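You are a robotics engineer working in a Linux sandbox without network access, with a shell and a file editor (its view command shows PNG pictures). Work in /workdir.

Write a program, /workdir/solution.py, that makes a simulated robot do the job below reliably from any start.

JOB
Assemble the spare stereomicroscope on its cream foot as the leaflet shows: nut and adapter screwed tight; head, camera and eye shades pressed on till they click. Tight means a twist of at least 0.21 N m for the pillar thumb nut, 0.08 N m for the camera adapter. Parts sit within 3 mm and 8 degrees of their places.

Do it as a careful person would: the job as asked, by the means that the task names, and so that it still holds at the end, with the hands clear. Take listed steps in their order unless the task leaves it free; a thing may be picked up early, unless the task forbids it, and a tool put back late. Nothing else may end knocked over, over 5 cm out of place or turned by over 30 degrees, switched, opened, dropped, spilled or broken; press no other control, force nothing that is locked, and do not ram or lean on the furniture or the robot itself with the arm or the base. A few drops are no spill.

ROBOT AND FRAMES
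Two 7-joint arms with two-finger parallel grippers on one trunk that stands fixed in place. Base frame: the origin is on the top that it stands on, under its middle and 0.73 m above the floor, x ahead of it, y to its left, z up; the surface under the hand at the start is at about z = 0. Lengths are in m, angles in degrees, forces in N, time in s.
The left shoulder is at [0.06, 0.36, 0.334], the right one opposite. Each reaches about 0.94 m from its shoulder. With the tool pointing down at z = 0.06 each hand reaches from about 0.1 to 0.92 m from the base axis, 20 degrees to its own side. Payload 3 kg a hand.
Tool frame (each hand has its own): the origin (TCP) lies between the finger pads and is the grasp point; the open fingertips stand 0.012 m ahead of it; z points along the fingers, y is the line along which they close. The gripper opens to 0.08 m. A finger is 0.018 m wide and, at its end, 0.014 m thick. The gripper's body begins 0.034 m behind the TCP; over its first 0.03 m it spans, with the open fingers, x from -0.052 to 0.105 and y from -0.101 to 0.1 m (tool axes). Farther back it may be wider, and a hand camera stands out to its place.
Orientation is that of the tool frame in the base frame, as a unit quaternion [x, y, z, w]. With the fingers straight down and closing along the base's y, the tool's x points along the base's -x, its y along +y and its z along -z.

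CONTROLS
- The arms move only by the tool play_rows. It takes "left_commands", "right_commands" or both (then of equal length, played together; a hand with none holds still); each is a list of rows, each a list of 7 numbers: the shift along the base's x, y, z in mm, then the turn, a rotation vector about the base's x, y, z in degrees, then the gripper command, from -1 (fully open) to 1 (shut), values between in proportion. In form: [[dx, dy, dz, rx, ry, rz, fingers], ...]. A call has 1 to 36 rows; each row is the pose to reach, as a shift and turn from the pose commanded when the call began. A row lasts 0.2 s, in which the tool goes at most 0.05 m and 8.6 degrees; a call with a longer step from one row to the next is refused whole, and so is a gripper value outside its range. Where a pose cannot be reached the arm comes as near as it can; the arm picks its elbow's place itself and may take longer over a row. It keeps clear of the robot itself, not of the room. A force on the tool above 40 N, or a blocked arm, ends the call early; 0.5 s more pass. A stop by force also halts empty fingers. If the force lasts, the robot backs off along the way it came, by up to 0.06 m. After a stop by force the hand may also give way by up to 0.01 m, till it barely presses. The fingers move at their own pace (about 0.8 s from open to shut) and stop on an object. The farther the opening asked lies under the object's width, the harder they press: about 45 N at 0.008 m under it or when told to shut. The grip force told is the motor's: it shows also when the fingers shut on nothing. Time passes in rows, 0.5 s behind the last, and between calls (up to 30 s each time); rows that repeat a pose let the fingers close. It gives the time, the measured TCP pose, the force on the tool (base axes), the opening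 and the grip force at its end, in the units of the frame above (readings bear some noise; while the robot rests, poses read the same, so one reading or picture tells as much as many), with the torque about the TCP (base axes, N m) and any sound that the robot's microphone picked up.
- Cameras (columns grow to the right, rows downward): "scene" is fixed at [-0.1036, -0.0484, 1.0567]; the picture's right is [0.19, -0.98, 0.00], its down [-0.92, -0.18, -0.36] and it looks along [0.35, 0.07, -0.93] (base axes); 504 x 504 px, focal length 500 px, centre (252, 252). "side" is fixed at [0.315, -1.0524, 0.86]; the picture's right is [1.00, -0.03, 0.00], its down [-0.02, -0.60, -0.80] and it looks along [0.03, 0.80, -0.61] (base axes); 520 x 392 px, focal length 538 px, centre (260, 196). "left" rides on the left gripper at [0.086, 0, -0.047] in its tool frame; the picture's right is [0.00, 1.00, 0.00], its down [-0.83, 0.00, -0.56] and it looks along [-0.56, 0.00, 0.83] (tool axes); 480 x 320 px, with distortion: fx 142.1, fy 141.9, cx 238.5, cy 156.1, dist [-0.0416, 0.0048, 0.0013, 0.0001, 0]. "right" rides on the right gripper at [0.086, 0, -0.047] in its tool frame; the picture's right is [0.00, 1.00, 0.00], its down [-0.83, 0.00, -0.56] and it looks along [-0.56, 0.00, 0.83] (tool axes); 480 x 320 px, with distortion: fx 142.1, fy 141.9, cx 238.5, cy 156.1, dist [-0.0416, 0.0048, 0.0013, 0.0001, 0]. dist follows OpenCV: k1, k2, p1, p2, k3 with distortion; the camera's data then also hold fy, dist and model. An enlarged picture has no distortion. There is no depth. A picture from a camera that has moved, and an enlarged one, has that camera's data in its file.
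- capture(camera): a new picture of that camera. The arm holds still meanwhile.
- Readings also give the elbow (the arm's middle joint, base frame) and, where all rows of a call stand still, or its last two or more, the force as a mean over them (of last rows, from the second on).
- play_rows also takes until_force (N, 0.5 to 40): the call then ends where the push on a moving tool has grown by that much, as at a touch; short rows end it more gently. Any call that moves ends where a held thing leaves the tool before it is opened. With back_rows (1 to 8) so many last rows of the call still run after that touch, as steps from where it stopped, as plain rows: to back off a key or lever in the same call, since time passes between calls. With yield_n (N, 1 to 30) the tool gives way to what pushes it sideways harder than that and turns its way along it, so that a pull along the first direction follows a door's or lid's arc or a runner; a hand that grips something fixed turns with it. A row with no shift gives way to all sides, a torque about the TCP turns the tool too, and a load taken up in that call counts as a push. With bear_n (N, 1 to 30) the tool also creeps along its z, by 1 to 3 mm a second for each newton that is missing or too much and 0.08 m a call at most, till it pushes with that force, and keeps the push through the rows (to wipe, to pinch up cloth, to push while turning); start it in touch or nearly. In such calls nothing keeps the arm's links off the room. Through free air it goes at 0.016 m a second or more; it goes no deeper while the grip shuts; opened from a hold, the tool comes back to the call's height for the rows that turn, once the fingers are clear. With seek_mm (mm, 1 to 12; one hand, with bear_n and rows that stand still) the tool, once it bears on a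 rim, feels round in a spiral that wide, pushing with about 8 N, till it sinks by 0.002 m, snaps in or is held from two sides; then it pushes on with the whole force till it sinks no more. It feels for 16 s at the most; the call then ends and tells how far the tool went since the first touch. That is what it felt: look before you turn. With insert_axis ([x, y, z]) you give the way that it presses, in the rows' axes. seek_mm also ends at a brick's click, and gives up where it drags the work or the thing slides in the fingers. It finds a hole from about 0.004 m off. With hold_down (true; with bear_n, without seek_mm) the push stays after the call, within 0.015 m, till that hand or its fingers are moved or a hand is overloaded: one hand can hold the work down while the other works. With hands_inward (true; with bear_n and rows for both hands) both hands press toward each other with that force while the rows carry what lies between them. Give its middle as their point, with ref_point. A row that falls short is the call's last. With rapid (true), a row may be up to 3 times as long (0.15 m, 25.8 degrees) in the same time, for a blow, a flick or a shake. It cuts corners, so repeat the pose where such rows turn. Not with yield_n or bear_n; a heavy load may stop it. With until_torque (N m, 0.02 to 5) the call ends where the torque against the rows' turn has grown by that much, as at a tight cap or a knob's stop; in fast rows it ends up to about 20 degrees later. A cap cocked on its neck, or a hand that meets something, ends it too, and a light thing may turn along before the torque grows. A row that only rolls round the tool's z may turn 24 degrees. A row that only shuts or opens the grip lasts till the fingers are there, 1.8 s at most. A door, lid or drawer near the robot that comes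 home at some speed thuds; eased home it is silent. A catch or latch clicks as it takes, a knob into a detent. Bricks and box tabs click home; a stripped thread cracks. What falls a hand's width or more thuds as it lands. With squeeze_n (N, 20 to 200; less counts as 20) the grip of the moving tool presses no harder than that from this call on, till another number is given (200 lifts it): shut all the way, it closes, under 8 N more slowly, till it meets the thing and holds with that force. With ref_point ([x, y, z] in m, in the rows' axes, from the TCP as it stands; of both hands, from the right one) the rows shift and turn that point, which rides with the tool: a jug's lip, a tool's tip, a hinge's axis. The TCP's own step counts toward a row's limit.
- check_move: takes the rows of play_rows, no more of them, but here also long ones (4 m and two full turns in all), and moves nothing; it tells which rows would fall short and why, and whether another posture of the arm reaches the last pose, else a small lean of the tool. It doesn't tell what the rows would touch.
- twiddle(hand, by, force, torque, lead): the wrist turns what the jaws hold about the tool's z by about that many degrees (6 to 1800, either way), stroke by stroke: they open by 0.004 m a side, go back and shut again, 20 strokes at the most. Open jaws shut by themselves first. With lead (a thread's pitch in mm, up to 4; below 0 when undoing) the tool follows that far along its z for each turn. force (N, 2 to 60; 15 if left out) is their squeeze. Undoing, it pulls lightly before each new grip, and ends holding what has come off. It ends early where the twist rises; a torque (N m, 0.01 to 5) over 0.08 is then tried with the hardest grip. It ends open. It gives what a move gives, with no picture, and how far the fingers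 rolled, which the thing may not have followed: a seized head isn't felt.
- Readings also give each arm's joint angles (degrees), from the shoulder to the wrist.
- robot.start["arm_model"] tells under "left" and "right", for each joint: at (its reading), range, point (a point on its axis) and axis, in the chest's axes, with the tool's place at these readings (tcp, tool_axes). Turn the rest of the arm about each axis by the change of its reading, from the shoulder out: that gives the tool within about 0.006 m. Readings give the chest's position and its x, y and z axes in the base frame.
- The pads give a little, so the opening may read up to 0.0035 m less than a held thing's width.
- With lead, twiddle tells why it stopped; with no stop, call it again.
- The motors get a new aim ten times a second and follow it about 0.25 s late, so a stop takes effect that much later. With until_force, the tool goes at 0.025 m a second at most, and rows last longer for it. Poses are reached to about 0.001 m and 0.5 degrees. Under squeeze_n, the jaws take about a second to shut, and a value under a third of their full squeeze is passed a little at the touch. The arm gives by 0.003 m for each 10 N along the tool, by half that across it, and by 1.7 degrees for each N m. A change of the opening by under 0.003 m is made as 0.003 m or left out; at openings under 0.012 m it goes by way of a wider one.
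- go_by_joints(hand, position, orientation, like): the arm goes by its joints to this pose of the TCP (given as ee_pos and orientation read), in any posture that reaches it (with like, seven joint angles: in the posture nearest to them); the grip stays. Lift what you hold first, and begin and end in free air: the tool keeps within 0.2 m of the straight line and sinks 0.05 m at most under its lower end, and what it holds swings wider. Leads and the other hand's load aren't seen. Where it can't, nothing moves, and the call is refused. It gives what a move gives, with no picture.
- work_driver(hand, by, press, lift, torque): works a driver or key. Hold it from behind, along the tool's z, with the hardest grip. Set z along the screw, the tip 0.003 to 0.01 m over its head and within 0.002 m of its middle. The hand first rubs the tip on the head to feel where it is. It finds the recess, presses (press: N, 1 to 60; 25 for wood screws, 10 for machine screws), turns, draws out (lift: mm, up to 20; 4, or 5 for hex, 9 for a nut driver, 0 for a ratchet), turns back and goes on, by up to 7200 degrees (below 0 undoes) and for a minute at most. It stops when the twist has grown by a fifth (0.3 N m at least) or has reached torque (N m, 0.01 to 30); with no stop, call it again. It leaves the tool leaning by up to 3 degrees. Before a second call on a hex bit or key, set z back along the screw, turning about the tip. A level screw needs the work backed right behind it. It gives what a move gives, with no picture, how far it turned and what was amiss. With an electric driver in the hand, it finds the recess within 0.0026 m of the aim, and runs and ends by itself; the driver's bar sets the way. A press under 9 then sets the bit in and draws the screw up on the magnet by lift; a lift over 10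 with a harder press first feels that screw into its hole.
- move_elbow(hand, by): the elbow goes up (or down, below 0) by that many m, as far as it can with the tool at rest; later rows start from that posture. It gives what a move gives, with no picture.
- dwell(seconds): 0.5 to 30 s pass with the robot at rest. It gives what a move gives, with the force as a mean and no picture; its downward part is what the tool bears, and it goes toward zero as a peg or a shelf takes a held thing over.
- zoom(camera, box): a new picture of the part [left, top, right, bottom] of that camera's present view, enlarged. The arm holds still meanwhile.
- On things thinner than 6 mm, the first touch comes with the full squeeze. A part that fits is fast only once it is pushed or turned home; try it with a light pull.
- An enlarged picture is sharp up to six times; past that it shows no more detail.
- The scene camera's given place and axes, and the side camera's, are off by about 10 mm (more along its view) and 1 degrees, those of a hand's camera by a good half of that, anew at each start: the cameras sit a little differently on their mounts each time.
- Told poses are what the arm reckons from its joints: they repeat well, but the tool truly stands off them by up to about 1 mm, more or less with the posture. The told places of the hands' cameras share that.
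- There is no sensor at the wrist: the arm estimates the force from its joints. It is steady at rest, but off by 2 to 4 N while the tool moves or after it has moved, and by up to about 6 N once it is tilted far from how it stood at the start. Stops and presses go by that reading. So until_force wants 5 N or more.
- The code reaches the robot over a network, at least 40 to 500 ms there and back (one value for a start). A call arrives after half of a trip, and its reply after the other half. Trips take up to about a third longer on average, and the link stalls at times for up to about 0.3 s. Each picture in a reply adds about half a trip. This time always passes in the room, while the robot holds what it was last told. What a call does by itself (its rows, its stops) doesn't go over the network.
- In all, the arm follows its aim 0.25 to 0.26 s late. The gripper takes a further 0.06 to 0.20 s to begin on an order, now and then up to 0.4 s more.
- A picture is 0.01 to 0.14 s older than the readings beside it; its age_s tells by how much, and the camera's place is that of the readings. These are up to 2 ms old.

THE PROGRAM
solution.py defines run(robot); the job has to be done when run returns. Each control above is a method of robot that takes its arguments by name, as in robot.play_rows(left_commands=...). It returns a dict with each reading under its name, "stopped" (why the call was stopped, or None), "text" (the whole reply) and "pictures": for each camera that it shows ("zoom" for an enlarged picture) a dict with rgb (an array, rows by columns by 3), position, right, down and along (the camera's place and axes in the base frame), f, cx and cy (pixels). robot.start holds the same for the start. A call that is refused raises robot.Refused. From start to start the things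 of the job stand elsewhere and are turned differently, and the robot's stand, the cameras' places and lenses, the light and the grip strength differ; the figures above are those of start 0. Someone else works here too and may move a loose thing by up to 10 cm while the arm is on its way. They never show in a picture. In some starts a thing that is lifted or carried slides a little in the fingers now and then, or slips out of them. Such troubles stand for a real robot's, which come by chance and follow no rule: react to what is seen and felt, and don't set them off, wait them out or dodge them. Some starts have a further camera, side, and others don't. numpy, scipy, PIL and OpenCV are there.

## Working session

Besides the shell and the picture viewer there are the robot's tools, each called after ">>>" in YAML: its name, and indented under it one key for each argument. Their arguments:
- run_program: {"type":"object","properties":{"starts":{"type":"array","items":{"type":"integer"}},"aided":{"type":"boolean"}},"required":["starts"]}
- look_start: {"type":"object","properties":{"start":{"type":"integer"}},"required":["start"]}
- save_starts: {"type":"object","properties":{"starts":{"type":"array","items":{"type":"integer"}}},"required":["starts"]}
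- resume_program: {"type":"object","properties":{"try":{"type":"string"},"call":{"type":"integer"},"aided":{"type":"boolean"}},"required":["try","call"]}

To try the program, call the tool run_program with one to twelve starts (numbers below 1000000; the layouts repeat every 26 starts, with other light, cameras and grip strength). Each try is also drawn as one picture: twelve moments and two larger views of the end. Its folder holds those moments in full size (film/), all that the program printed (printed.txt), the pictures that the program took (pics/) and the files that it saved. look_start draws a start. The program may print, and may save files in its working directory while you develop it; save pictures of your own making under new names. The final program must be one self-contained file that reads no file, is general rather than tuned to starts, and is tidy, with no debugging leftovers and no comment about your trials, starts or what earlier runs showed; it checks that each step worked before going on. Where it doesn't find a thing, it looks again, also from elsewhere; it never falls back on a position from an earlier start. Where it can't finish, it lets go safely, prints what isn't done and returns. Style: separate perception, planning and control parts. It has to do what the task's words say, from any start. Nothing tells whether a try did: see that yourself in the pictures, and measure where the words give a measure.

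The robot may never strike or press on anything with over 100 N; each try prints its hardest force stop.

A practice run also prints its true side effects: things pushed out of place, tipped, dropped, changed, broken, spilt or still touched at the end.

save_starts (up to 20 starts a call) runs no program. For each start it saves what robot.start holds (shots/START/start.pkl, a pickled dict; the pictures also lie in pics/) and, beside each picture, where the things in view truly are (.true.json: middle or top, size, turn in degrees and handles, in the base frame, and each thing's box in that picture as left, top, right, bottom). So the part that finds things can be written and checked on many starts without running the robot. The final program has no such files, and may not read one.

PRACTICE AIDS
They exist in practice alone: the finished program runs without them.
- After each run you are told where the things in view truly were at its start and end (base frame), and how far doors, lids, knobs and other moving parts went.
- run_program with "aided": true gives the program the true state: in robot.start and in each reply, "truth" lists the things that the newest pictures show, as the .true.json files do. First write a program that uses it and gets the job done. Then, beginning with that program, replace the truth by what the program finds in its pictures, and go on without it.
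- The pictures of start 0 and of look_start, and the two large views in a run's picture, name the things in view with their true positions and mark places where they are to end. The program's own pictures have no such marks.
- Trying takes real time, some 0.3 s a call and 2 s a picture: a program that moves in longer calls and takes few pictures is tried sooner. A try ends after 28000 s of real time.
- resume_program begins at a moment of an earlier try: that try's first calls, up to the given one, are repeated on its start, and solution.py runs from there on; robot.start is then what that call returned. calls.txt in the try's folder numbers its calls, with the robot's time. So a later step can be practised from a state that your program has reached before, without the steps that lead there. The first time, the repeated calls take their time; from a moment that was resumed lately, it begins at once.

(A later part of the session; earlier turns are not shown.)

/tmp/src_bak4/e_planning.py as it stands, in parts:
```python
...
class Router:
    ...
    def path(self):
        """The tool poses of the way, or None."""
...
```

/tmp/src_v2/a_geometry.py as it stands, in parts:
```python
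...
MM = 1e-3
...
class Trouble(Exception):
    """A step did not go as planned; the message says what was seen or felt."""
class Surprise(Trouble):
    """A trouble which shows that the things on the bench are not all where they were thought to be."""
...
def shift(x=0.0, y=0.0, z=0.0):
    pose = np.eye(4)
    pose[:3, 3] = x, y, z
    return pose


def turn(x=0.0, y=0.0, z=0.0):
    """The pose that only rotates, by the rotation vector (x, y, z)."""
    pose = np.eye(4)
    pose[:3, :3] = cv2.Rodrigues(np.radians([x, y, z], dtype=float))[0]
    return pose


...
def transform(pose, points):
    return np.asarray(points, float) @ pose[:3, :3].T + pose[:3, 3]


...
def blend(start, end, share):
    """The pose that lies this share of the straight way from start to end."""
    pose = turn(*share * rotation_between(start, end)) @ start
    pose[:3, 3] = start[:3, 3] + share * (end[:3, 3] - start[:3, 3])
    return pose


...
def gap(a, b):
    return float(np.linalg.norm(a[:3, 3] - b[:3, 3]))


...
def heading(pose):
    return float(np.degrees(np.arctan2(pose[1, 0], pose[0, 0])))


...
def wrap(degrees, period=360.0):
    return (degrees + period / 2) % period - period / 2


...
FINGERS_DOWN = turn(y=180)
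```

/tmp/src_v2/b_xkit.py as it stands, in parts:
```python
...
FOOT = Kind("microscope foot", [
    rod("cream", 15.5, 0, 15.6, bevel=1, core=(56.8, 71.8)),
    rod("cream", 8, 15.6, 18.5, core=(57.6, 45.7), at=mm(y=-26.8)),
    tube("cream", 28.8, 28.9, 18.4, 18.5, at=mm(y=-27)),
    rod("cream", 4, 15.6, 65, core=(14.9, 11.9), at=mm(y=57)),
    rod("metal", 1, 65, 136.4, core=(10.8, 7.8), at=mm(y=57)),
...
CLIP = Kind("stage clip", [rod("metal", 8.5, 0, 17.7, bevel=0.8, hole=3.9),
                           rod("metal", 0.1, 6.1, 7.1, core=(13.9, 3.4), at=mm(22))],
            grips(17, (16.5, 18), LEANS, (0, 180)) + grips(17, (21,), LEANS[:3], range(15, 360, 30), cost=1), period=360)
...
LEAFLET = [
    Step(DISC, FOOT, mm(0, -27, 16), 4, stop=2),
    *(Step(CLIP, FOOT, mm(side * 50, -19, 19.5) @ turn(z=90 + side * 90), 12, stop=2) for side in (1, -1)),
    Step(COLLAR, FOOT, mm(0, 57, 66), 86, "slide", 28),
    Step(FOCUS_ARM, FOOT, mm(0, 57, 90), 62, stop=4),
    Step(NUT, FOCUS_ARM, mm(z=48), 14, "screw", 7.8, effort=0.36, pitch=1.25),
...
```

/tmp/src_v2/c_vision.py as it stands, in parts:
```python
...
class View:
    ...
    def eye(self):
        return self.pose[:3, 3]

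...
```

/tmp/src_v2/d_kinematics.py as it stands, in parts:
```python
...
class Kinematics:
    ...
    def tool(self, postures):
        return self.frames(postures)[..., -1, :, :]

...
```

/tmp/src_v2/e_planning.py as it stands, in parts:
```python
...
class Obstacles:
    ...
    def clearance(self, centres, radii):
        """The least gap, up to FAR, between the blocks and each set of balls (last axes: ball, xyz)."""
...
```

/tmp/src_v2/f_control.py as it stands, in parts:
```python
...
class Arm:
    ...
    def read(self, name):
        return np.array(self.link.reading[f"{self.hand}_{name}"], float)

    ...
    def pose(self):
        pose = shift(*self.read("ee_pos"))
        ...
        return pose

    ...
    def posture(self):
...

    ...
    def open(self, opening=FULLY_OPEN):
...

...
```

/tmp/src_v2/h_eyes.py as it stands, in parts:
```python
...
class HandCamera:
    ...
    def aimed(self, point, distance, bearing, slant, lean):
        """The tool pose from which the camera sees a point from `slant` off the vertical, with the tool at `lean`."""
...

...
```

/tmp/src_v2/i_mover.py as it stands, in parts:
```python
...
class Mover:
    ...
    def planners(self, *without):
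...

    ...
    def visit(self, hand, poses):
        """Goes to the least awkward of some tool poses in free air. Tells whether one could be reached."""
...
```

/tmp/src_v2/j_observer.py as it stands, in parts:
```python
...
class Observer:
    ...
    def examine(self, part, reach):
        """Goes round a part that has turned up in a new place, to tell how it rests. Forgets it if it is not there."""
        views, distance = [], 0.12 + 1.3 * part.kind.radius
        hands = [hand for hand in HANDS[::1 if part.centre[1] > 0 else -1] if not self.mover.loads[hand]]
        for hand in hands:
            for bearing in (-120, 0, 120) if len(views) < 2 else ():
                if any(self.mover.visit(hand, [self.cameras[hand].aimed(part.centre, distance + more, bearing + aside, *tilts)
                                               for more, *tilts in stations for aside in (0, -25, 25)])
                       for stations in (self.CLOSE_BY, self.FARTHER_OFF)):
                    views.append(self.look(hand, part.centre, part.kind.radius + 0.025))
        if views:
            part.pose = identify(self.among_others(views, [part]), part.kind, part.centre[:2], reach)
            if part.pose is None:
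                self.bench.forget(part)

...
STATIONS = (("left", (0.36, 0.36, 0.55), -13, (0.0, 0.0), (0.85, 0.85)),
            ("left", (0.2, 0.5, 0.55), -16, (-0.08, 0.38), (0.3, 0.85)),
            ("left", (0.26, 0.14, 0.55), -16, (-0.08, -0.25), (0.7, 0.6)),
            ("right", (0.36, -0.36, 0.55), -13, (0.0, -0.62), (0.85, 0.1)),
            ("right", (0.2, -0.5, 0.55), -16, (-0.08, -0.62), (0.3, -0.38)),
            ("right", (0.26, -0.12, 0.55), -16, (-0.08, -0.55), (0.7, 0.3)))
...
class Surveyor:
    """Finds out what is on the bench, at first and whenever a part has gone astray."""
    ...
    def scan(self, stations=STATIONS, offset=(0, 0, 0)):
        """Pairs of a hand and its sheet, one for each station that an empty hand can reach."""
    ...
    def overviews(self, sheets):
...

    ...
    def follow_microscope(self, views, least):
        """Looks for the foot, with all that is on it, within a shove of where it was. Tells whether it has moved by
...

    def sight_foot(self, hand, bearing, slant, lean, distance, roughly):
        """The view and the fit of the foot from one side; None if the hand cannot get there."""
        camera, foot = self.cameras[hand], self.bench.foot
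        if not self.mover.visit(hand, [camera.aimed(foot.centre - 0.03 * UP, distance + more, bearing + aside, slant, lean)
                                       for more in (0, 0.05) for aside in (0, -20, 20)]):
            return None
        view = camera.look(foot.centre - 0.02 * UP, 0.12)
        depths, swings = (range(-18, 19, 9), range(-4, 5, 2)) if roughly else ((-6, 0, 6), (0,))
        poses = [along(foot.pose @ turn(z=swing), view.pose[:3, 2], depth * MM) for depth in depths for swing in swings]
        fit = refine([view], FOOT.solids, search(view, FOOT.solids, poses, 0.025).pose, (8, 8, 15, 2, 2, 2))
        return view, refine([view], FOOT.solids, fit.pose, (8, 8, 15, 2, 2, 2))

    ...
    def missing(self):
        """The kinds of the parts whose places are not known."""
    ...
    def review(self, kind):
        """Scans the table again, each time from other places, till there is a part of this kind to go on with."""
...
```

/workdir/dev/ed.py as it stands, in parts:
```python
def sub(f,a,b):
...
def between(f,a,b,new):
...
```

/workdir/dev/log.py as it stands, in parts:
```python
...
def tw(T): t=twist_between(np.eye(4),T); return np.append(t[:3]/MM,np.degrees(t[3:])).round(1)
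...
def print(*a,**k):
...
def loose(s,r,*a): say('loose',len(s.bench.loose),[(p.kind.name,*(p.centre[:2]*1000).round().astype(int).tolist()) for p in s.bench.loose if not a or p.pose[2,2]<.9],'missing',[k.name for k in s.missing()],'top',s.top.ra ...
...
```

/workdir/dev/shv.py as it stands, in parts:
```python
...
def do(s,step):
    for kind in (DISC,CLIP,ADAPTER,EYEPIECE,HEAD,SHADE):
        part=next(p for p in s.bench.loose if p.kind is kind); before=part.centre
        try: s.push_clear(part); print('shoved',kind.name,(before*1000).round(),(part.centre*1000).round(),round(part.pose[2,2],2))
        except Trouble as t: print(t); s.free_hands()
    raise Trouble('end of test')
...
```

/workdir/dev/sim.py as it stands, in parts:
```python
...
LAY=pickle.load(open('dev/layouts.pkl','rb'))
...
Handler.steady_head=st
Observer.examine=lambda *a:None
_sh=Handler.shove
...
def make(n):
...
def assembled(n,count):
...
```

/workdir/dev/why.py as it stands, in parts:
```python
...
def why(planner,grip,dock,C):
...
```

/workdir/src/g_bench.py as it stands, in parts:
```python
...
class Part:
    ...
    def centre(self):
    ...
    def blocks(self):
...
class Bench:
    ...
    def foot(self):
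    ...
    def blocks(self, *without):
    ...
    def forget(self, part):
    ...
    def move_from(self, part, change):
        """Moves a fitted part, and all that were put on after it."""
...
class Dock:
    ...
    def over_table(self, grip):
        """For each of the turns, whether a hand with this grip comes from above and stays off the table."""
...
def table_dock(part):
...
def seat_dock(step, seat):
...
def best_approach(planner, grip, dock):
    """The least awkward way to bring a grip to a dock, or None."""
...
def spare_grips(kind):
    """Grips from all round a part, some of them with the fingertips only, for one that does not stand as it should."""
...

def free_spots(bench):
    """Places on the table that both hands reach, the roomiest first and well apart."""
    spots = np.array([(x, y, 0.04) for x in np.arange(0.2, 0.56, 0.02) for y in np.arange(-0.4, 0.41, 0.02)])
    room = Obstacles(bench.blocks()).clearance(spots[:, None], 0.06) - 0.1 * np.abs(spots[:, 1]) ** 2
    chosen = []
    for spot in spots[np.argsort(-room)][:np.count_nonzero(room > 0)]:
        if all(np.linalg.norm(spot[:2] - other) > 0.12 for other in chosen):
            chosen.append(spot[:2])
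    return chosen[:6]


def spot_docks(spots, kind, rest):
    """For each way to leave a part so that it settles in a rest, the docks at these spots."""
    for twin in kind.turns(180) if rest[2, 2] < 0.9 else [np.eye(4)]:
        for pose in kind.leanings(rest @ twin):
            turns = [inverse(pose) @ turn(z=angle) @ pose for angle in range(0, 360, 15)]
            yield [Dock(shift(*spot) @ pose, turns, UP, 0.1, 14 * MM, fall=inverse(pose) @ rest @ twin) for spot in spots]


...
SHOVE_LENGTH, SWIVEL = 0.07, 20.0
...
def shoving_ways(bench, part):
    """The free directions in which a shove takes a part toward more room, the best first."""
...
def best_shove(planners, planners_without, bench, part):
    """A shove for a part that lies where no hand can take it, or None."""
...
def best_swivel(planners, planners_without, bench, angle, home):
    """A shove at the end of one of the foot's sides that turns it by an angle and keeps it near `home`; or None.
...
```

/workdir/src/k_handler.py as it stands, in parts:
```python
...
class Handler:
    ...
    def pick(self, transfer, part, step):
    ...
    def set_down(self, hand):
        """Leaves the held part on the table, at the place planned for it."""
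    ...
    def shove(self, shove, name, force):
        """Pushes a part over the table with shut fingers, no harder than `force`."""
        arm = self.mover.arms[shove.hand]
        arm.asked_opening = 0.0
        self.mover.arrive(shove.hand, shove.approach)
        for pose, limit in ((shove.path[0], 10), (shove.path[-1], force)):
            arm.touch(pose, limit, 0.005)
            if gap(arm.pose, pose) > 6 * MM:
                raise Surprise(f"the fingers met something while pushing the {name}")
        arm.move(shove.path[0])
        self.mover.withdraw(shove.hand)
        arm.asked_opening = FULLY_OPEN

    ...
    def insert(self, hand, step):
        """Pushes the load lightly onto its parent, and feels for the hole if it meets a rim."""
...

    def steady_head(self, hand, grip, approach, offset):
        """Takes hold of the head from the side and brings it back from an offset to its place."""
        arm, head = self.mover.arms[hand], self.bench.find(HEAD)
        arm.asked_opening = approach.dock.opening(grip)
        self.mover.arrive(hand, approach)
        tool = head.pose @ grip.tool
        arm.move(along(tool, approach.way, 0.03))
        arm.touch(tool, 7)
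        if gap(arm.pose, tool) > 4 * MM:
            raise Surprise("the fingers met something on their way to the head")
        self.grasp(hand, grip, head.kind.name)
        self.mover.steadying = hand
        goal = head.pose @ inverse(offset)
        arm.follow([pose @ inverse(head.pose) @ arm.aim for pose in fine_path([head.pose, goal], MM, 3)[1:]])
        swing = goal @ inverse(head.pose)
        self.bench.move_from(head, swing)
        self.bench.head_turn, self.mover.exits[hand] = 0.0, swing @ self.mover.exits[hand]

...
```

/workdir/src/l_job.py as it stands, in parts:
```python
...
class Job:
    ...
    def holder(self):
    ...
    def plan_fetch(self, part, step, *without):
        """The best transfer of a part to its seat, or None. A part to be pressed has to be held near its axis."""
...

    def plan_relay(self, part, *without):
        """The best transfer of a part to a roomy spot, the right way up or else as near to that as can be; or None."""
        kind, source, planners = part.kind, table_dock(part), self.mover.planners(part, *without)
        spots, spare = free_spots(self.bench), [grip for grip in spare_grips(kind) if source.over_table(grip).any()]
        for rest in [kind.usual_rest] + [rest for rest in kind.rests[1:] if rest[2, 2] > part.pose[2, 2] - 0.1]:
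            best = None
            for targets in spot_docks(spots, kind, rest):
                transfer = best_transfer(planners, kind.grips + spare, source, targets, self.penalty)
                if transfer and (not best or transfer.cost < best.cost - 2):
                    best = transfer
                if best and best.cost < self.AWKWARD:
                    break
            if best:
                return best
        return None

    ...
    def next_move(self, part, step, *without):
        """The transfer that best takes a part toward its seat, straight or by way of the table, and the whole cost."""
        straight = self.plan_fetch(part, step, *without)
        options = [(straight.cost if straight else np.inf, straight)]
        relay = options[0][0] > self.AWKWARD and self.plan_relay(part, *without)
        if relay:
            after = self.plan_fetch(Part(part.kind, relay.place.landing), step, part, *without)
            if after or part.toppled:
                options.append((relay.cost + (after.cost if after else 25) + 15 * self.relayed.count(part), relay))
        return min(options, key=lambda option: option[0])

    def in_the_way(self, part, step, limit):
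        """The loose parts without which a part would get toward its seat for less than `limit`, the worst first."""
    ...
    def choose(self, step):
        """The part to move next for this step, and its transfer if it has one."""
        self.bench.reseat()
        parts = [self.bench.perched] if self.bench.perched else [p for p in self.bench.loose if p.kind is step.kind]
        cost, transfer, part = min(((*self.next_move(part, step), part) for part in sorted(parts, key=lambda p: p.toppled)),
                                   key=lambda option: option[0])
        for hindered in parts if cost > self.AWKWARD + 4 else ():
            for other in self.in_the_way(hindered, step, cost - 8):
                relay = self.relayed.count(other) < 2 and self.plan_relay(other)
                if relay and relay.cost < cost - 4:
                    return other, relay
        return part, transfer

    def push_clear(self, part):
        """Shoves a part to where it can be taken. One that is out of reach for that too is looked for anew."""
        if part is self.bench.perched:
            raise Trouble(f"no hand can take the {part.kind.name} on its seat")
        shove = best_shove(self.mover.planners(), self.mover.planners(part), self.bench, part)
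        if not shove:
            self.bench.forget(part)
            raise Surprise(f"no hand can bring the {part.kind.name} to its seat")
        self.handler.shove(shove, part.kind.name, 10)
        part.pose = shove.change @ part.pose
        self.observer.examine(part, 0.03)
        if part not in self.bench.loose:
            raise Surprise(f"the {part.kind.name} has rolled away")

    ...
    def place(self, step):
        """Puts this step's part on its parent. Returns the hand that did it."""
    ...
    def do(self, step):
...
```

```bash
cd /workdir && export OMP_NUM_THREADS=1 OPENBLAS_NUM_THREADS=1 && cat > t_x.py <<'E'
import sys; A=sys.argv[1:]; sys.argv=sys.argv[:1]
exec(open('/workdir/dev/sim.py').read())
for n in map(int,A):
    row=[]
    for yaw in (None,5,40,140,175,215,320):
        j=make(n); b=j.bench
        if yaw is not None: b.foot.pose=shift(*b.foot.pose[:2,3])@turn(z=yaw)
        O=Obstacles(b.foot.blocks); d=[O.clearance(transform(p.pose,p.kind.hull),0.) for p in b.loose]
        if yaw is None: row.append('gap %.0f'%(min(d)*1000)); 
        b.loose=[p for p,x in zip(b.loose,d) if x>.02]; home=b.foot.pose; s=''
        for i in range(10):
            angle=wrap(90-heading(b.foot.pose),180)
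            if abs(angle)<(7 if i else 14): break
            v=best_swivel(j.mover.planners(),j.mover.planners(*b.fitted),b,np.clip(angle,-SWIVEL,SWIVEL),home)
            if not v: s+='X%d'%angle; break
            b.move_from(b.foot,blend(np.eye(4),np.eye(4),0)@v.change); s+=v.hand[0]
        row.append('%s/%d'%(s,gap(home,b.foot.pose)*1000))
    print('%2d'%n,*row,flush=True)
E
time (python3 t_x.py 0 1 2 3 4 5 6 > /tmp/a.txt & python3 t_x.py 7 8 9 10 11 12 14 > /tmp/b.txt; wait); cat /tmp/a.txt /tmp/b.txt
```

```text
 0 gap 45 r/25 rrrr/9 lrr/14 rrl/7 rlrr/24 rrr/36 rrl/33
 1 gap 36 /0 llX45/51 llr/14 lrl/7 X-85/0 X55/0 lrr/7
 2 gap 46 /0 lrlr/36 llr/7 rll/7 lllr/25 rlr/14 rrr/7
 3 gap 38 /0 lrrr/9 lrr/7 rrl/7 lrlr/20 rrr/36 rll/14
 4 gap 36 /0 rrrl/115 rrl/7 rX-29/31 rrrX-25/41 rX35/31 rll/7
 5 gap 32 /0 lrrl/9 rlr/14 lrl/7 rllr/9 rrr/14 rrl/22
 6 gap 35 /0 rX65/31 rrr/7 lrl/36 rrlr/11 rrr/14 rlr/14
 7 gap 50 /0 rrrr/26 rrr/22 lX-29/31 rrlr/33 lrr/58 rlr/7
 8 gap 37 /0 rX65/31 lrl/7 rrl/22 rX-65/31 rlr/36 lrr/7
 9 gap 30 /0 lrrl/46 lrr/14 lrr/7 rrrl/64 rX35/31 lrl/7
10 gap 25 /0 rlrr/53 llr/14 lrl/36 rX-65/31 lll/14 rrl/21
11 gap 35 /0 llll/7 lll/7 llr/7 rrrl/40 lrl/20 rll/14
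12 gap 35 /0 lX65/31 lrl/7 X-50/0 X-85/0 X55/0 rrr/33
14 gap 30 /0 rllr/20 rrr/14 rrl/7 lrlr/11 rll/20 lrl/14
real	1m10.136s
user	2m14.326s
sys	0m2.900s
```

```bash
cd /workdir && export OMP_NUM_THREADS=1 OPENBLAS_NUM_THREADS=1 && python3 - <<'E'
import sys; sys.path.insert(0,'dev')
from ed import *
sub('src/k_handler.py','''            if gap(arm.pose, pose) > 6 * MM:
                raise Surprise(f"the fingers met something while pushing the {name}")''','''            if gap(arm.pose, pose) > (3 + limit / 3) * MM:
                raise Surprise(f"the fingers met something while pushing the {name}")''')
between('src/l_job.py','    def push_clear(self, part):','    def steady_head','''    def push_clear(self, part, step):
        """Shoves a part to where it can be taken. One that is out of reach for that too is looked for anew."""
        seat, planners = seat_dock(step, self.bench.seat(step)), self.mover.planners(part)
        if part is self.bench.perched or not any(best_approach(planner, grip, seat)
                                                 for planner in planners.values() for grip in part.kind.grips):
            raise Trouble(f"no hand can get at the seat of the {part.kind.name}")
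        shove = best_shove(self.mover.planners(), planners, self.bench, part)
        if not shove:
            self.bench.forget(part)
            raise Surprise(f"no hand can take the {part.kind.name} where it lies")
        self.handler.shove(shove, part.kind.name, 10)
        part.pose = shove.change @ part.pose
        self.observer.examine(part, 0.03)
        if part not in self.bench.loose:
            raise Surprise(f"the {part.kind.name} has rolled away")

    def carry(self, transfer, part, step):
        """Picks a part up, and sets it down again if it is bound for the table. Tells whether it is still held."""
        self.attempted = transfer.hand, transfer.grip
        self.handler.pick(transfer, part, step)
        if transfer.place.dock.fall is not None:
            self.relayed.append(part)
            self.handler.set_down(transfer.hand)
        return bool(self.holder())

    def clear_foot(self, step):
        """Takes one of the parts next to the foot to a roomy spot. Tells whether there was one to take."""
        for part in sorted(self.bench.loose, key=lambda part: gap(part.pose, self.bench.foot.pose))[:4]:
            relay = part not in self.relayed and self.plan_relay(part)
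            if relay:
                self.carry(relay, part, step)
                return True
        return False

    def square_foot(self, step):
        """Turns the foot, if need be, till its axles point to the left and the right, where the hands get at them."""
        bench, home = self.bench, self.bench.foot.pose
        allowed = 14 if len(bench.fitted) == 1 else 18
        for _ in range(16):
            angle = wrap(90 - heading(bench.foot.pose), 180)
            if abs(angle) < allowed:
                return
            swivel = best_swivel(self.mover.planners(), self.mover.planners(*bench.fitted), bench,
                                 np.clip(angle, -SWIVEL, SWIVEL), home)
            if swivel:
                self.handler.shove(swivel, FOOT.name, 28)
                bench.move_from(bench.foot, swivel.change)
                self.surveyor.measure_foot()
                allowed = 8
            elif abs(angle) < 18 or not self.clear_foot(step):
                return

    def fetch(self, step):
        """Takes a part for this step with a hand that can bring it to its seat, after any moves that this needs."""
        if step.kind in self.surveyor.missing() and not any(part.kind is step.kind for part in self.bench.loose):
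            self.surveyor.review(step.kind)
        self.square_foot(step)
        for _ in range(8):
            part, transfer = self.choose(step)
            if not transfer:
                self.push_clear(part, step)
            elif self.carry(transfer, part, step):
                return
        raise Trouble(f"the {step.kind.name} gets no nearer to its seat")

''')
sub('src/j_observer.py','''    def sight_foot(self,''','''    def measure_foot(self):
        """Looks where a shove has left the foot."""
        if not self.follow_microscope(self.overviews(self.scan(STATIONS[2::3])), 0):
            raise Surprise("the microscope is not where it was pushed")

    def sight_foot(self,''')
sub('src/j_observer.py','''                if any(self.mover.visit(hand, [self.cameras[hand].aimed(part.centre, distance + more, bearing + aside, *tilts)
                                               for more, *tilts in stations for aside in (0, -25, 25)])
                       for stations in (self.CLOSE_BY, self.FARTHER_OFF)):
''','''                choices = ([self.cameras[hand].aimed(part.centre, distance + more, bearing + aside, *tilts)
                            for more, *tilts in stations for aside in (0, -25, 25)]
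                           for stations in (self.CLOSE_BY, self.FARTHER_OFF))
                if any(self.mover.visit(hand, poses) for poses in choices):
''')
sub('dev/sim.py',"Observer.examine=lambda *a:None","Observer.examine=Surveyor.measure_foot=lambda *a:None")
sub('dev/shv.py',"s.push_clear(part)","s.push_clear(part,step)")
E
grep -n "def \|^class " src/l_job.py | head -5; ./mk.sh dev/log.py; head -c 600 dev/show.py; python3 dev/why.py 20:1; V=1 python3 dev/sim.py 20 | cut -c1-200 | uniq -c | tail -32
```

```text
5:class Job:
9:    def __init__(self, robot):
17:    def penalty(self, hand, grip):
22:    def holder(self):
25:    def plan_fetch(self, part, step, *without):
import sys,os,pickle,glob; sys.path.insert(0,'/workdir'); os.chdir('/workdir')
from tools_m import montage, Image
for f in sorted(glob.glob('src/[a-l]_*.py')): exec(open(f).read())
np.set_printoptions(suppress=True,linewidth=220,precision=2)
KN={k.name:k for k in list(globals().values()) if isinstance(k,Kind)}
def tw(T): t=twist_between(np.eye(4),T); return np.append(t[:3]/MM,np.degrees(t[3:])).round(1)
def overlay(e,scale=1,gain=1.3,label=True):
    v=View(e,e['pose']); im=cv2.resize(np.clip(255*(e['rgb']/255*gain)**.75,0,255).astype('u1'),None,fx=scale,fy=scale,interpolation=cv2.INTER_CUBIC)20 stage clip [192. 112.] pickable ['l', 'r']
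20 stage clip [204. 367.] pickable ['l', 'r']
      1   pick stage disc left [201.  31.   4.] grip [ 0.   0.  17.2  0.  15.   0. ] cost 1.4 0.3 0.4 [ 56.  -3.  13. 161. -31.  28. -53.] [ 27.   9.   3. 146.  -7.  40.  -9.]
      1   pick stage clip right [192. 112.   9.] grip [   0.     0.    16.5   23.5   -0.  -178.5] cost 1.4 0.3 0.3 [ 76.  11.  -1. 144. -37.  19. -93.] [ 62.  43.  -1.  86.  -7.  64. -25.]
      1 stage clip: no hand can take the stage clip where it lies
      1   pick stage clip right [192. 112.   9.] grip [ 0.  0. 21.  0. -0. 45.] cost 2.3 0.1 1.1 [ 52.  12.  22. 141. -10.  28.  15.] [ 51.  25.   4. 120.  -3.  35. -79.]
      1   pick stop collar left [285. 478.  12.] grip [  0.    0.   26.  -32.9  32.9  85.6] cost 5.5 1.9 1.5 [-36.  -2.  -4. 158.  21.  64.  13.] [ 31.  -6.  -5. 140.  17.  85.  19.]
      1   pick focus arm left [379. 489.  24.] grip [  0.  -36.   33.   11.8  11.8 -89.4] cost 1.1 0.3 0.0 [-17.  -8.  -7. 162.  22.  35.  43.] [ 30. -18.   0. 150.   9.  62.  25.]
      1   pick pillar thumb nut left [124. 472.   9.] grip [ 0.   0.  16.5  0.  51.   0. ] cost 6.7 4.1 0.1 [-67.  10.  24. 157. -14.  65.   1.] [ 59.  -7.  -3. 147. -36.  82. -29.]
      1   pick focus wheel left [473. 482.  10.] grip [ 0.  0. 18.  0.  0.  0.] cost 1.0 0.6 0.4 [-12.   5.  -4. 151.   1.  24. -17.] [-29.  25.   4. 155.  64.  89.   1.]
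      1   pick focus wheel left [347. 368.  10.] grip [  0.   0.  18.   0. -15.   0.] cost 3.4 1.5 1.1 [ -49.    5.   26.  155. -141.  -19.   75.] [ 70.  39.  -4. 109. -30. 103.  13.]
      1   pick light ring left [ 461. -284.   17.] grip [ 0.  0. 37.  0.  0.  0.] cost 0.5 0.1 0.5 [60. 51. -3. 69.  2. 59. 57.] [  31.  -15.   -2.  154.   -1.   42. -135.]
      1   pick zoom objective left [ 348. -169.   44.] grip [ 0.  0. 77.  0.  0.  0.] cost 0.5 0.1 0.5 [ 63.  20.  -1. 115.   1.  44.  61.] [  31.  -21.   -1.  150.   -1.   51. -135.]
      1   pick zoom ring right [622. -74.  10.] grip [ 0.  0. 18.  0.  0.  0.] cost 1.9 1.6 0.3 [ 27.  30.  -0. 109.   0.  40.  57.] [ 54.  18.   3. 106.  -1.  57. -63.]
      1   pick binocular head right [401.  22.  34.] grip [-30.  -20.1  53.6   0.   -0.   90. ] cost 7.9 0.0 0.1 [ 51.   7.  -1. 141.   0.  33. -37.] [ 11.   5.   7. 143.  -1.  32. -71.]
      1   pick binocular head right [ 540. -200.   35.] grip [ 0.  0. 40.  0.  0.  0.] cost 0.0 0.0 0.0 [ 20.  12.  -1. 136.   0.  32.  19.] [ 53.  16.   3. 104.  -1.  59. -33.]
      1   pick camera adapter right [464. -73.  14.] grip [ 3.9  0.  22.   0.  75.   0. ] cost 5.5 1.0 0.7 [  26.   18.    8.  127.    4.   49. -163.] [  77.    8.  -10.  128. -107.   53.  -43.]
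      1   pick camera left [ 332. -249.   17.] grip [ 0.  0. 26.  0.  0.  0.] cost 0.6 0.2 0.4 [ 68.  35.  -2. 100.   2.  45.  65.] [  34.  -28.   -4.  146.   -2.   62. -133.]
      1   pick eyepiece left [386. -76.  25.] grip [ 0.  0. 37.  0.  0.  0.] cost 0.4 0.1 0.4 [ 54.  17.  -1. 129.   0.  35.  53.] [ 25.   4.  -7. 114.   9.  91. 105.]
      1   pick eyepiece left [291.  21.  25.] grip [ 0.  0. 37.  0.  0.  0.] cost 0.4 0.3 0.1 [ 31.  -1.  25. 155.   1.  26.  85.] [ 17.   7.   6. 110.  11.  91. -69.]
      1   pick eye shade left [ 219. -162.    9.] grip [ 0.  0. 16.  0.  0.  0.] cost 0.5 0.1 0.4 [ 73.  20.  -0. 128.   0.  32.  73.] [ 25.   4.  -8. 113.   9.  92. 105.]
      1   pick eye shade left [ 142. -144.    9.] grip [ 0.  0. 16.  0.  0.  0.] cost 1.7 1.2 0.4 [ 66.  16.  14. 135.  -7.  30.  11.] [  18.    8.    6.  108.   11.   92. -129.]
      1 20 SHOVEr0 SHOVEr0 SHOVEr1 SHOVEr1 stageL1 stageR1 stageR2 stop L5 focusL1 pillaL7 focusL1 focusL3 lightL1 zoom L1 zoom R2 binocR8r binocR0 camerR6 HOLDL1/38/90 camerL1 eyepiL0 eyepiL0 eye sL0 eye sL2
```

```bash
cd /workdir && export OMP_NUM_THREADS=1 OPENBLAS_NUM_THREADS=1 && cat > t_x.py <<'E'
import sys; A=sys.argv[1:]; sys.argv=sys.argv[:1]
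exec(open('/workdir/dev/why.py').read())
j=assembled(20,2); b=j.bench; step=LEAFLET[2]
b.loose=[p for p in b.loose if p.kind is not CLIP]+[Part(CLIP,p) for k,p in LAY[20]['loose'] if k=='stage clip' and p[1,3]>.3]; part=b.loose[-1]
print(tw(part.pose))
for h,pl in j.mover.planners(part).items():
    for g in CLIP.grips:
        C=Counter(); why(pl,g,table_dock(part),C)
        if 'OK' in C or h=='left' and g.tool[2,3]<.017:
            a=best_approach(pl,g,table_dock(part)); print(h,tw(g.tool@FINGERS_DOWN),dict(C),a and (round(a.cost,1),a.posture.round()))
t=time.time(); r=j.plan_relay(part); print(r and r.cost,time.time()-t)
print(best_shove(j.mover.planners(),j.mover.planners(part),b,part), len(shoving_ways(b,part)))
E
python3 t_x.py
```

```text
[191.2 372.4  -0.    0.    0.  -23. ]
left [ 0.   0.  16.5  0.   0.   0. ] {'body': 1} None
left [  0.    0.   16.5   0.   -0.  180. ] {'body': 1} None
left [ 0.   0.  16.5  0.  15.   0. ] {'body': 2} None
left [   0.     0.    16.5   23.5   -0.  -178.5] {'finger': 2} None
left [  0.    0.   16.5   0.  -15.    0. ] {'finger': 2} None
left [  0.    0.   16.5  23.5  -0.  178.5] {'body': 2} None
left [ 0.   0.  16.5  0.  30.   0. ] {'body': 2} None
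left [   0.     0.    16.5   46.6   -0.  -173.9] {'finger': 2} None
left [  0.    0.   16.5   0.  -25.    0. ] {'finger': 2} None
left [  0.    0.   16.5  39.   -0.  175.7] {'body': 2} None
left [ 0.   0.  16.5  0.  42.   0. ] {'body': 2} None
left [   0.     0.    16.5   64.5   -0.  -168. ] {'finger': 2} None
left [ 0.   0.  16.5  0.  51.   0. ] {'OK': 2} (np.float64(3.7), array([-13.,  11.,  23., 157., -14.,  65.,   1.]))
left [   0.     0.    16.5   77.5   -0.  -162.5] {'finger': 1} None
left [ 0.  0. 18.  0. 51.  0.] {'OK': 2} (np.float64(3.7), array([-14.,  10.,  24., 157., -14.,  66.,   1.]))
right [ 0.   0.  16.5  0.  51.   0. ] {'OK': 2} (np.float64(2.7), array([64., 53.,  9., 77., 52., 61., 61.]))
right [ 0.  0. 18.  0. 51.  0.] {'OK': 2} (np.float64(2.6), array([64., 53.,  9., 77., 53., 61., 61.]))
5.609472365221036 1.1858420372009277
None 5
```

```bash
cd /workdir && export OMP_NUM_THREADS=1 OPENBLAS_NUM_THREADS=1 && cat > t_x.py <<'E'
import sys; A=sys.argv[1:]; sys.argv=sys.argv[:1]
exec(open('/workdir/dev/why.py').read())
j=make(20); b=j.bench
for s in LEAFLET[:2]: j.do(s)
step=LEAFLET[2]; part=next(p for p in b.loose if p.kind is CLIP)
print(tw(part.pose),tw(b.foot.pose))
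for h,pl in j.mover.planners(part).items():
    for g in CLIP.grips:
        C=Counter(); why(pl,g,table_dock(part),C)
        if 'OK' in C or abs(tw(g.tool@FINGERS_DOWN)[4]-51)<1:
            a=best_approach(pl,g,table_dock(part)); print(h,tw(g.tool@FINGERS_DOWN),dict(C),a and (round(a.cost,1),a.posture.round()))
t=time.time(); r=j.plan_relay(part); print(r and (r.cost,tw(r.place.landing)),time.time()-t)
if r: print(j.plan_fetch(Part(part.kind, r.place.landing), step, part))
print(j.in_the_way(part,step,np.inf))
print([(p.kind.name,(p.centre[:2]*1000).round()) for p in b.loose if gap(p.pose,part.pose)<.2])
E
python3 t_x.py
```

```text
[191.2 372.4  -0.    0.    0.  -23. ] [381.5 162.5  -0.   -0.    0.   90. ]
left [ 0.   0.  16.5  0.  51.   0. ] {'OK': 2} (np.float64(3.4), array([-13.,  11.,  23., 157., -14.,  65.,   1.]))
left [ 0.  0. 18.  0. 51.  0.] {'OK': 2} (np.float64(3.4), array([-14.,  10.,  24., 157., -14.,  66.,   1.]))
right [ 0.   0.  16.5  0.  51.   0. ] {'OK': 2} (np.float64(2.5), array([64., 53.,  9., 77., 52., 61., 61.]))
right [ 0.  0. 18.  0. 51.  0.] {'OK': 2} (np.float64(2.4), array([64., 53.,  9., 77., 53., 61., 61.]))
(np.float64(5.395884887967074), array([ 246.1, -380. ,    0. ,    0. ,    0. ,    0. ])) 0.2744612693786621
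None
[]
[('stop collar', array([285., 478.])), ('focus wheel', array([347., 368.])), ('stage clip', array([204., 367.])), ('focus arm', array([379., 489.])), ('pillar thumb nut', array([124., 472.]))]
```

```bash
cd /workdir && export OMP_NUM_THREADS=1 OPENBLAS_NUM_THREADS=1 && python3 - <<'E'
import sys; sys.path.insert(0,'dev')
from ed import *
between('src/l_job.py','    def plan_relay(self','        for rest in [kind.usual_rest]','''    def plan_relay(self, part, spots, *without):
        """The best transfer of a part to one of the spots, the right way up or else as near to that as can be; or None."""
        kind, source, planners = part.kind, table_dock(part), self.mover.planners(part, *without)
        spare = [grip for grip in spare_grips(kind) if source.over_table(grip).any()]
''')
between('src/l_job.py','        relay = options[0][0] > self.AWKWARD','        return min(options','''        spots = free_spots(self.bench) if options[0][0] > self.AWKWARD else []
        while relay := spots and self.plan_relay(part, spots, *without):
            landed = Part(part.kind, relay.place.landing)
            after = self.plan_fetch(landed, step, part, *without)
            if after or part.toppled:
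                options.append((relay.cost + (after.cost if after else 25) + 15 * self.relayed.count(part), relay))
                break
            spots.remove(min(spots, key=lambda spot: np.linalg.norm(spot - landed.centre[:2])))
''')
sub('src/l_job.py',"self.relayed.count(other) < 2 and self.plan_relay(other)","self.relayed.count(other) < 2 and self.plan_relay(other, free_spots(self.bench))")
sub('src/l_job.py',"part not in self.relayed and self.plan_relay(part)","part not in self.relayed and self.plan_relay(part, free_spots(self.bench))")
between('src/g_bench.py','def free_spots(bench):','def spot_docks','''def free_spots(bench):
    """Places on the table that both hands reach, the roomiest first and well apart."""
    spots = np.array([(x, y, 0.04) for x in np.arange(0.2, 0.56, 0.02) for y in np.arange(-0.4, 0.41, 0.02)
                      if np.hypot(x - 0.06, abs(y) - 0.36) > 0.25])
    room = Obstacles(bench.blocks()).clearance(spots[:, None], 0.06) - 0.1 * np.abs(spots[:, 1]) ** 2
    chosen = []
    for spot in spots[np.argsort(-room)][:np.count_nonzero(room > 0)]:
        if all(np.linalg.norm(spot[:2] - other) > 0.12 for other in chosen):
            chosen.append(tuple(spot[:2]))
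    return chosen[:6]


''')
E
grep -n "plan_relay\|free_spots" src/*.py dev/drop.py dev/mc*.py | cut -c1-170; ./mk.sh dev/log.py; time bash dev/sim_all.sh "0 1 2 3 4 5 6 20" "7 8 9 10 11 12 14"
```

```text
src/g_bench.py:254:def free_spots(bench):
src/g_bench.py:311:    others, spots = Obstacles(bench.blocks(part)), np.array(free_spots(bench) or [(0.3, 0)])
src/l_job.py:35:    def plan_relay(self, part, spots, *without):
src/l_job.py:60:        kind, spots = self.mover.loads[hand].part.kind, free_spots(self.bench)
src/l_job.py:70:        spots = free_spots(self.bench) if options[0][0] > self.AWKWARD else []
src/l_job.py:71:        while relay := spots and self.plan_relay(part, spots, *without):
src/l_job.py:102:                relay = self.relayed.count(other) < 2 and self.plan_relay(other, free_spots(self.bench))
src/l_job.py:135:            relay = part not in self.relayed and self.plan_relay(part, free_spots(self.bench))
0 SHOVEr1 stageR1 stageL1 stageR2 stop R3 focusL1 pillaR1 focusR2 focusL3 lightL0 zoom L3 zoom L1 binocL0 camerL8 HOLDR2/38/90 camerR1 eyepiL0 eyepiR0 eye sR0 eye sR1 resets 69 rows 2117 14 s
1 stageR7 stageR2 stageR3 stop L4 focusR2 pillaR2 focusR2 focusR2 lightL0 zoom L2 zoom L3 binocL0 camerR6 HOLDL2/-38/90 camerR3 eyepiL0 eyepiR0 eye sR1 eye sL2 resets 80 rows 2105 22 s
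2 stageR1 stageL2 stageL12 stop R4 focusL2 pillaL1 focusL2 focusL3 lightL1 zoom L3 zoom R2 binocL1 camerR6 HOLDR2/38/90 camerL0 eyepiL1 eyepiR1 eye sR1 eye sR2 resets 80 rows 1971 23 s
3 stageR2 stageR3 stageL4 stop R5 focusL1 pillaR1 focusL2 focusL9r focusL2 lightL0 zoom R3 zoom R1 binocL1 camerL4 HOLDL2/-38/90 camerL6 eyepiL1 eyepiR3 eye sR1 eye sL2 resets 76 rows 2258 29 s
4 stageL1 stageR1 stageL1 stop R3 focusR5 pillaL6 focusL5 focusR4 lightR1 zoom L2 zoom R7 binocL2 camerL6r camerL4 HOLDR2/-38/90 camerR0 eyepiL0 eyepiR9 eye sR2 eye sR2 resets 89 rows 2452 25 s
5 stageR7 stageL1 stageL2 stop L3 focusR1 pillaR0 focusL2 focusL11r focusL1 lightL4 zoom L0 zoom R1 binocL8r binocL0 camerR5 HOLDR2/38/90 camerL0 eyepiL2 eyepiR3 eye sL1 eye sL4 resets 71 rows 2219 73 s
6 stageR1 stageR2 stageR2 stop L3 focusR1 pillaR0 focusR3 focusL6 lightL0 zoom R4 zoom R0 binocL6r binocL1 camerR8r camerL5 HOLDL2/-38/90 camerL0 eyepiL1 eyepiR0 eye sL0 eye sR0 resets 80 rows 2320 18 s
20 SHOVEr0 SHOVEr0 SHOVEr1 SHOVEr1 stageL1 stageR1 stageR5r stageR7 stop L5 focusL1 pillaL7 focusL1 focusL3 lightL1 zoom L1 zoom R2 binocR8r binocR0 camerR6 HOLDL1/38/90 camerL1 eyepiL0 eyepiL0 eye sL0 eye sL2 resets 76 rows 2639 33 s
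7 stageL10r stageR1 stageR8 binocR4r stageL9 stop R4 focusL1 pillaL0 focusL1 focusL4 lightL1 zoom L1 zoom R4 binocR1 camerL6 HOLDL1/-38/90 camerL0 eyepiR0 eyepiR0 eye sR1 eye sR2 resets 78 rows 2321 26 s
8 stageL4 stageL2 stageR2 stop R4 focusR2 pillaR1 focusL1 focusL4 lightR0 zoom L0 zoom L7 binocL0 camerR11r camerL3 HOLDL2/-38/90 camerL1 eyepiL0 eyepiR2 eye sL1 eye sL6 resets 71 rows 2316 30 s
9 stageR2 stageR3r stageR2 stageR10 stop R4 focusL1 pillaL1 focusR1 focusR1 lightL4 zoom L0 zoom R6 binocL2 camerL6 HOLDL1/-38/90 camerL3 eyepiL1 eyepiR2 eye sR1 eye sR0 resets 76 rows 2153 15 s
eyepiece: the left arm has no free way
10 stageL2 stageL2 stageR2 stop R4 focusR1 pillaL0 focusR4 focusR2 lightR1 zoom L0 zoom L0 binocL2 camerR10 HOLDL4/-38/90 camerL4 eyepiL2 eyepiL5 eyepiL9 eye sR1 eye sR4 resets 78 rows 1996 94 s
11 stageR1 stageR3 stageR5r stageR4 stop R4 focusL1 pillaR0 focusR1 focusR3 lightR0 zoom L3 zoom L1 binocR1 camerR6 HOLDL2/-38/90 camerL1 eyepiL0 eyepiL3 eye sR1 eye sR8 resets 82 rows 2415 43 s
12 stageL2 stageR2 stageR7 stop L3 focusR2 pillaR2 focusL4 focusL2 lightR1 zoom L0 zoom L1 binocL1 camerR7 HOLDR1/38/90 camerR4 eyepiR0 eyepiR2 eye sR0 eye sR0 resets 62 rows 2145 18 s
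14 stageL9r stageL2 stageR9r stageL4 stageL14r stageL4 stop L4 focusR2 pillaR3 focusL1 focusL3 lightR4 zoom R0 zoom L2 binocR1 camerL5r camerL4 HOLDL1/38/90 camerL2 eyepiL0 eyepiR0 eye sL0 eye sL1 resets 87 rows 2805 46 s
real	4m31.322s
user	8m26.059s
sys	0m0.342s
```

>>> run_program:
  starts: [20,0]
  aided: true

```text
start 20: the program ran to its end; ended at 2017 s after 1205 calls; force stops 2, the hardest at 42 N; side effects: none; picture: runs/063_start20/film.png
truly, at the start (base frame, m): microscope foot middle [0.334, 0.201, 0.076], turned 159.0 degrees; stage disc middle [0.202, 0.032, 0.005], turned -31.0 degrees; stage clip middle [0.204, 0.367, 0.009], turned -24.0 degrees; stage clip middle [0.193, 0.113, 0.009], turned 22.0 degrees; stop collar middle [0.286, 0.478, 0.012], turned 158.0 degrees; focus arm middle [0.38, 0.491, 0.024], turned 176.0 degrees; blue focus wheel middle [0.348, 0.369, 0.01], turned 155.0 degrees; blue focus wheel middle [0.475, 0.483, 0.01], turned 54.0 degrees; yellow-banded light ring middle [0.462, -0.284, 0.018], turned 40.0 degrees; zoom objective middle [0.349, -0.168, 0.044], turned 169.0 degrees; ribbed zoom ring middle [0.623, -0.073, 0.01], turned 95.0 degrees; eyepiece middle [0.292, 0.022, 0.025], turned -7.0 degrees; eyepiece middle [0.387, -0.076, 0.025], turned 60.0 degrees; pillar thumb nut middle [0.125, 0.472, 0.01], turned 114.0 degrees; binocular head middle [0.402, 0.023, 0.035], turned -3.0 degrees; camera adapter middle [0.465, -0.073, 0.015], turned -164.0 degrees
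truly, at the end (base frame, m): microscope foot middle [0.36, 0.165, 0.076], turned 104.0 degrees; stage disc middle [0.386, 0.172, 0.021], turned 177.0 degrees; stage clip middle [0.388, 0.134, 0.029], turned 99.0 degrees; stage clip middle [0.369, 0.204, 0.029], turned -76.0 degrees; stop collar middle [0.304, 0.151, 0.078], turned 103.0 degrees; focus arm middle [0.351, 0.162, 0.114], turned 103.0 degrees; blue focus wheel middle [0.312, 0.12, 0.116], turned 13.0 degrees; blue focus wheel middle [0.297, 0.182, 0.116], turned -167.0 degrees; yellow-banded light ring middle [0.387, 0.171, 0.12], turned -117.0 degrees; zoom objective middle [0.387, 0.171, 0.138], turned 19.0 degrees; ribbed zoom ring middle [0.387, 0.171, 0.158], turned -130.0 degrees; eyepiece middle [0.427, 0.151, 0.236], turned -6.0 degrees; eyepiece middle [0.411, 0.209, 0.236], turned -74.0 degrees; pillar thumb nut middle [0.304, 0.151, 0.147], turned -71.0 degrees; binocular head middle [0.393, 0.173, 0.203], turned 105.0 degrees; camera adapter middle [0.374, 0.168, 0.229], turned 15.0 degrees
stage disc: the fingers met something while pushing the microscope foot
stage disc: the fingers met something while pushing the microscope foot
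stop collar: the stop collar sits 4 mm high and 0 degrees off
focus arm: the focus arm is not where it was
camera adapter: the left arm was held up: stopped in row 5 (left hand): the held thing left the tool; the commanded pose is now the measured one
camera adapter: the left arm was held up: stopped in row 10 (left hand): the force on the tool passed its limit at 42 N (the readings are from after the stop); the commanded pose is now the measured one
The microscope is assembled.
calls 1205 t 2016.5 cpu 249

start 0: the program ran to its end; ended at 1422 s after 717 calls; force stops 1, the hardest at 40 N; side effects: none; picture: runs/063_start0/film.png
truly, at the start (base frame, m): microscope foot middle [0.371, 0.078, 0.076], turned -73.0 degrees; stage disc middle [0.323, 0.276, 0.005], turned 160.0 degrees; stage clip middle [0.454, 0.213, 0.009], turned 159.0 degrees; stage clip middle [0.402, 0.358, 0.009], turned -118.0 degrees; stop collar middle [0.403, 0.27, 0.012], turned -174.0 degrees; focus arm middle [0.448, 0.479, 0.024], turned -96.0 degrees; blue focus wheel middle [0.335, 0.396, 0.01], turned 88.0 degrees; blue focus wheel middle [0.258, 0.377, 0.01], turned 79.0 degrees; yellow-banded light ring middle [0.198, -0.097, 0.018], turned 168.0 degrees; zoom objective middle [0.211, -0.288, 0.044], turned 174.0 degrees; ribbed zoom ring middle [0.323, -0.235, 0.01], turned -22.0 degrees; eyepiece middle [0.196, 0.0, 0.025], turned 167.0 degrees; eyepiece middle [0.431, -0.185, 0.025], turned -43.0 degrees; pillar thumb nut middle [0.227, 0.194, 0.01], turned 163.0 degrees; binocular head middle [0.295, -0.129, 0.035], turned -80.0 degrees; camera adapter middle [0.12, -0.105, 0.015], turned 119.0 degrees
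truly, at the end (base frame, m): microscope foot middle [0.4, 0.083, 0.076], turned -86.0 degrees; stage disc middle [0.373, 0.082, 0.021], turned -106.0 degrees; stage clip middle [0.379, 0.118, 0.029], turned -86.0 degrees; stage clip middle [0.384, 0.046, 0.029], turned 94.0 degrees; stop collar middle [0.457, 0.088, 0.078], turned -86.0 degrees; focus arm middle [0.409, 0.084, 0.114], turned -85.0 degrees; blue focus wheel middle [0.46, 0.056, 0.116], turned 5.0 degrees; blue focus wheel middle [0.455, 0.12, 0.116], turned 5.0 degrees; yellow-banded light ring middle [0.374, 0.081, 0.12], turned 171.0 degrees; zoom objective middle [0.374, 0.08, 0.138], turned 59.0 degrees; ribbed zoom ring middle [0.374, 0.079, 0.158], turned -2.0 degrees; eyepiece middle [0.338, 0.107, 0.236], turned -140.0 degrees; eyepiece middle [0.342, 0.048, 0.236], turned -125.0 degrees; pillar thumb nut middle [0.457, 0.088, 0.147], turned 44.0 degrees; binocular head middle [0.367, 0.079, 0.203], turned -86.0 degrees; camera adapter middle [0.386, 0.081, 0.229], turned -145.0 degrees
The microscope is assembled.
calls 717 t 1421.5 cpu 104
```

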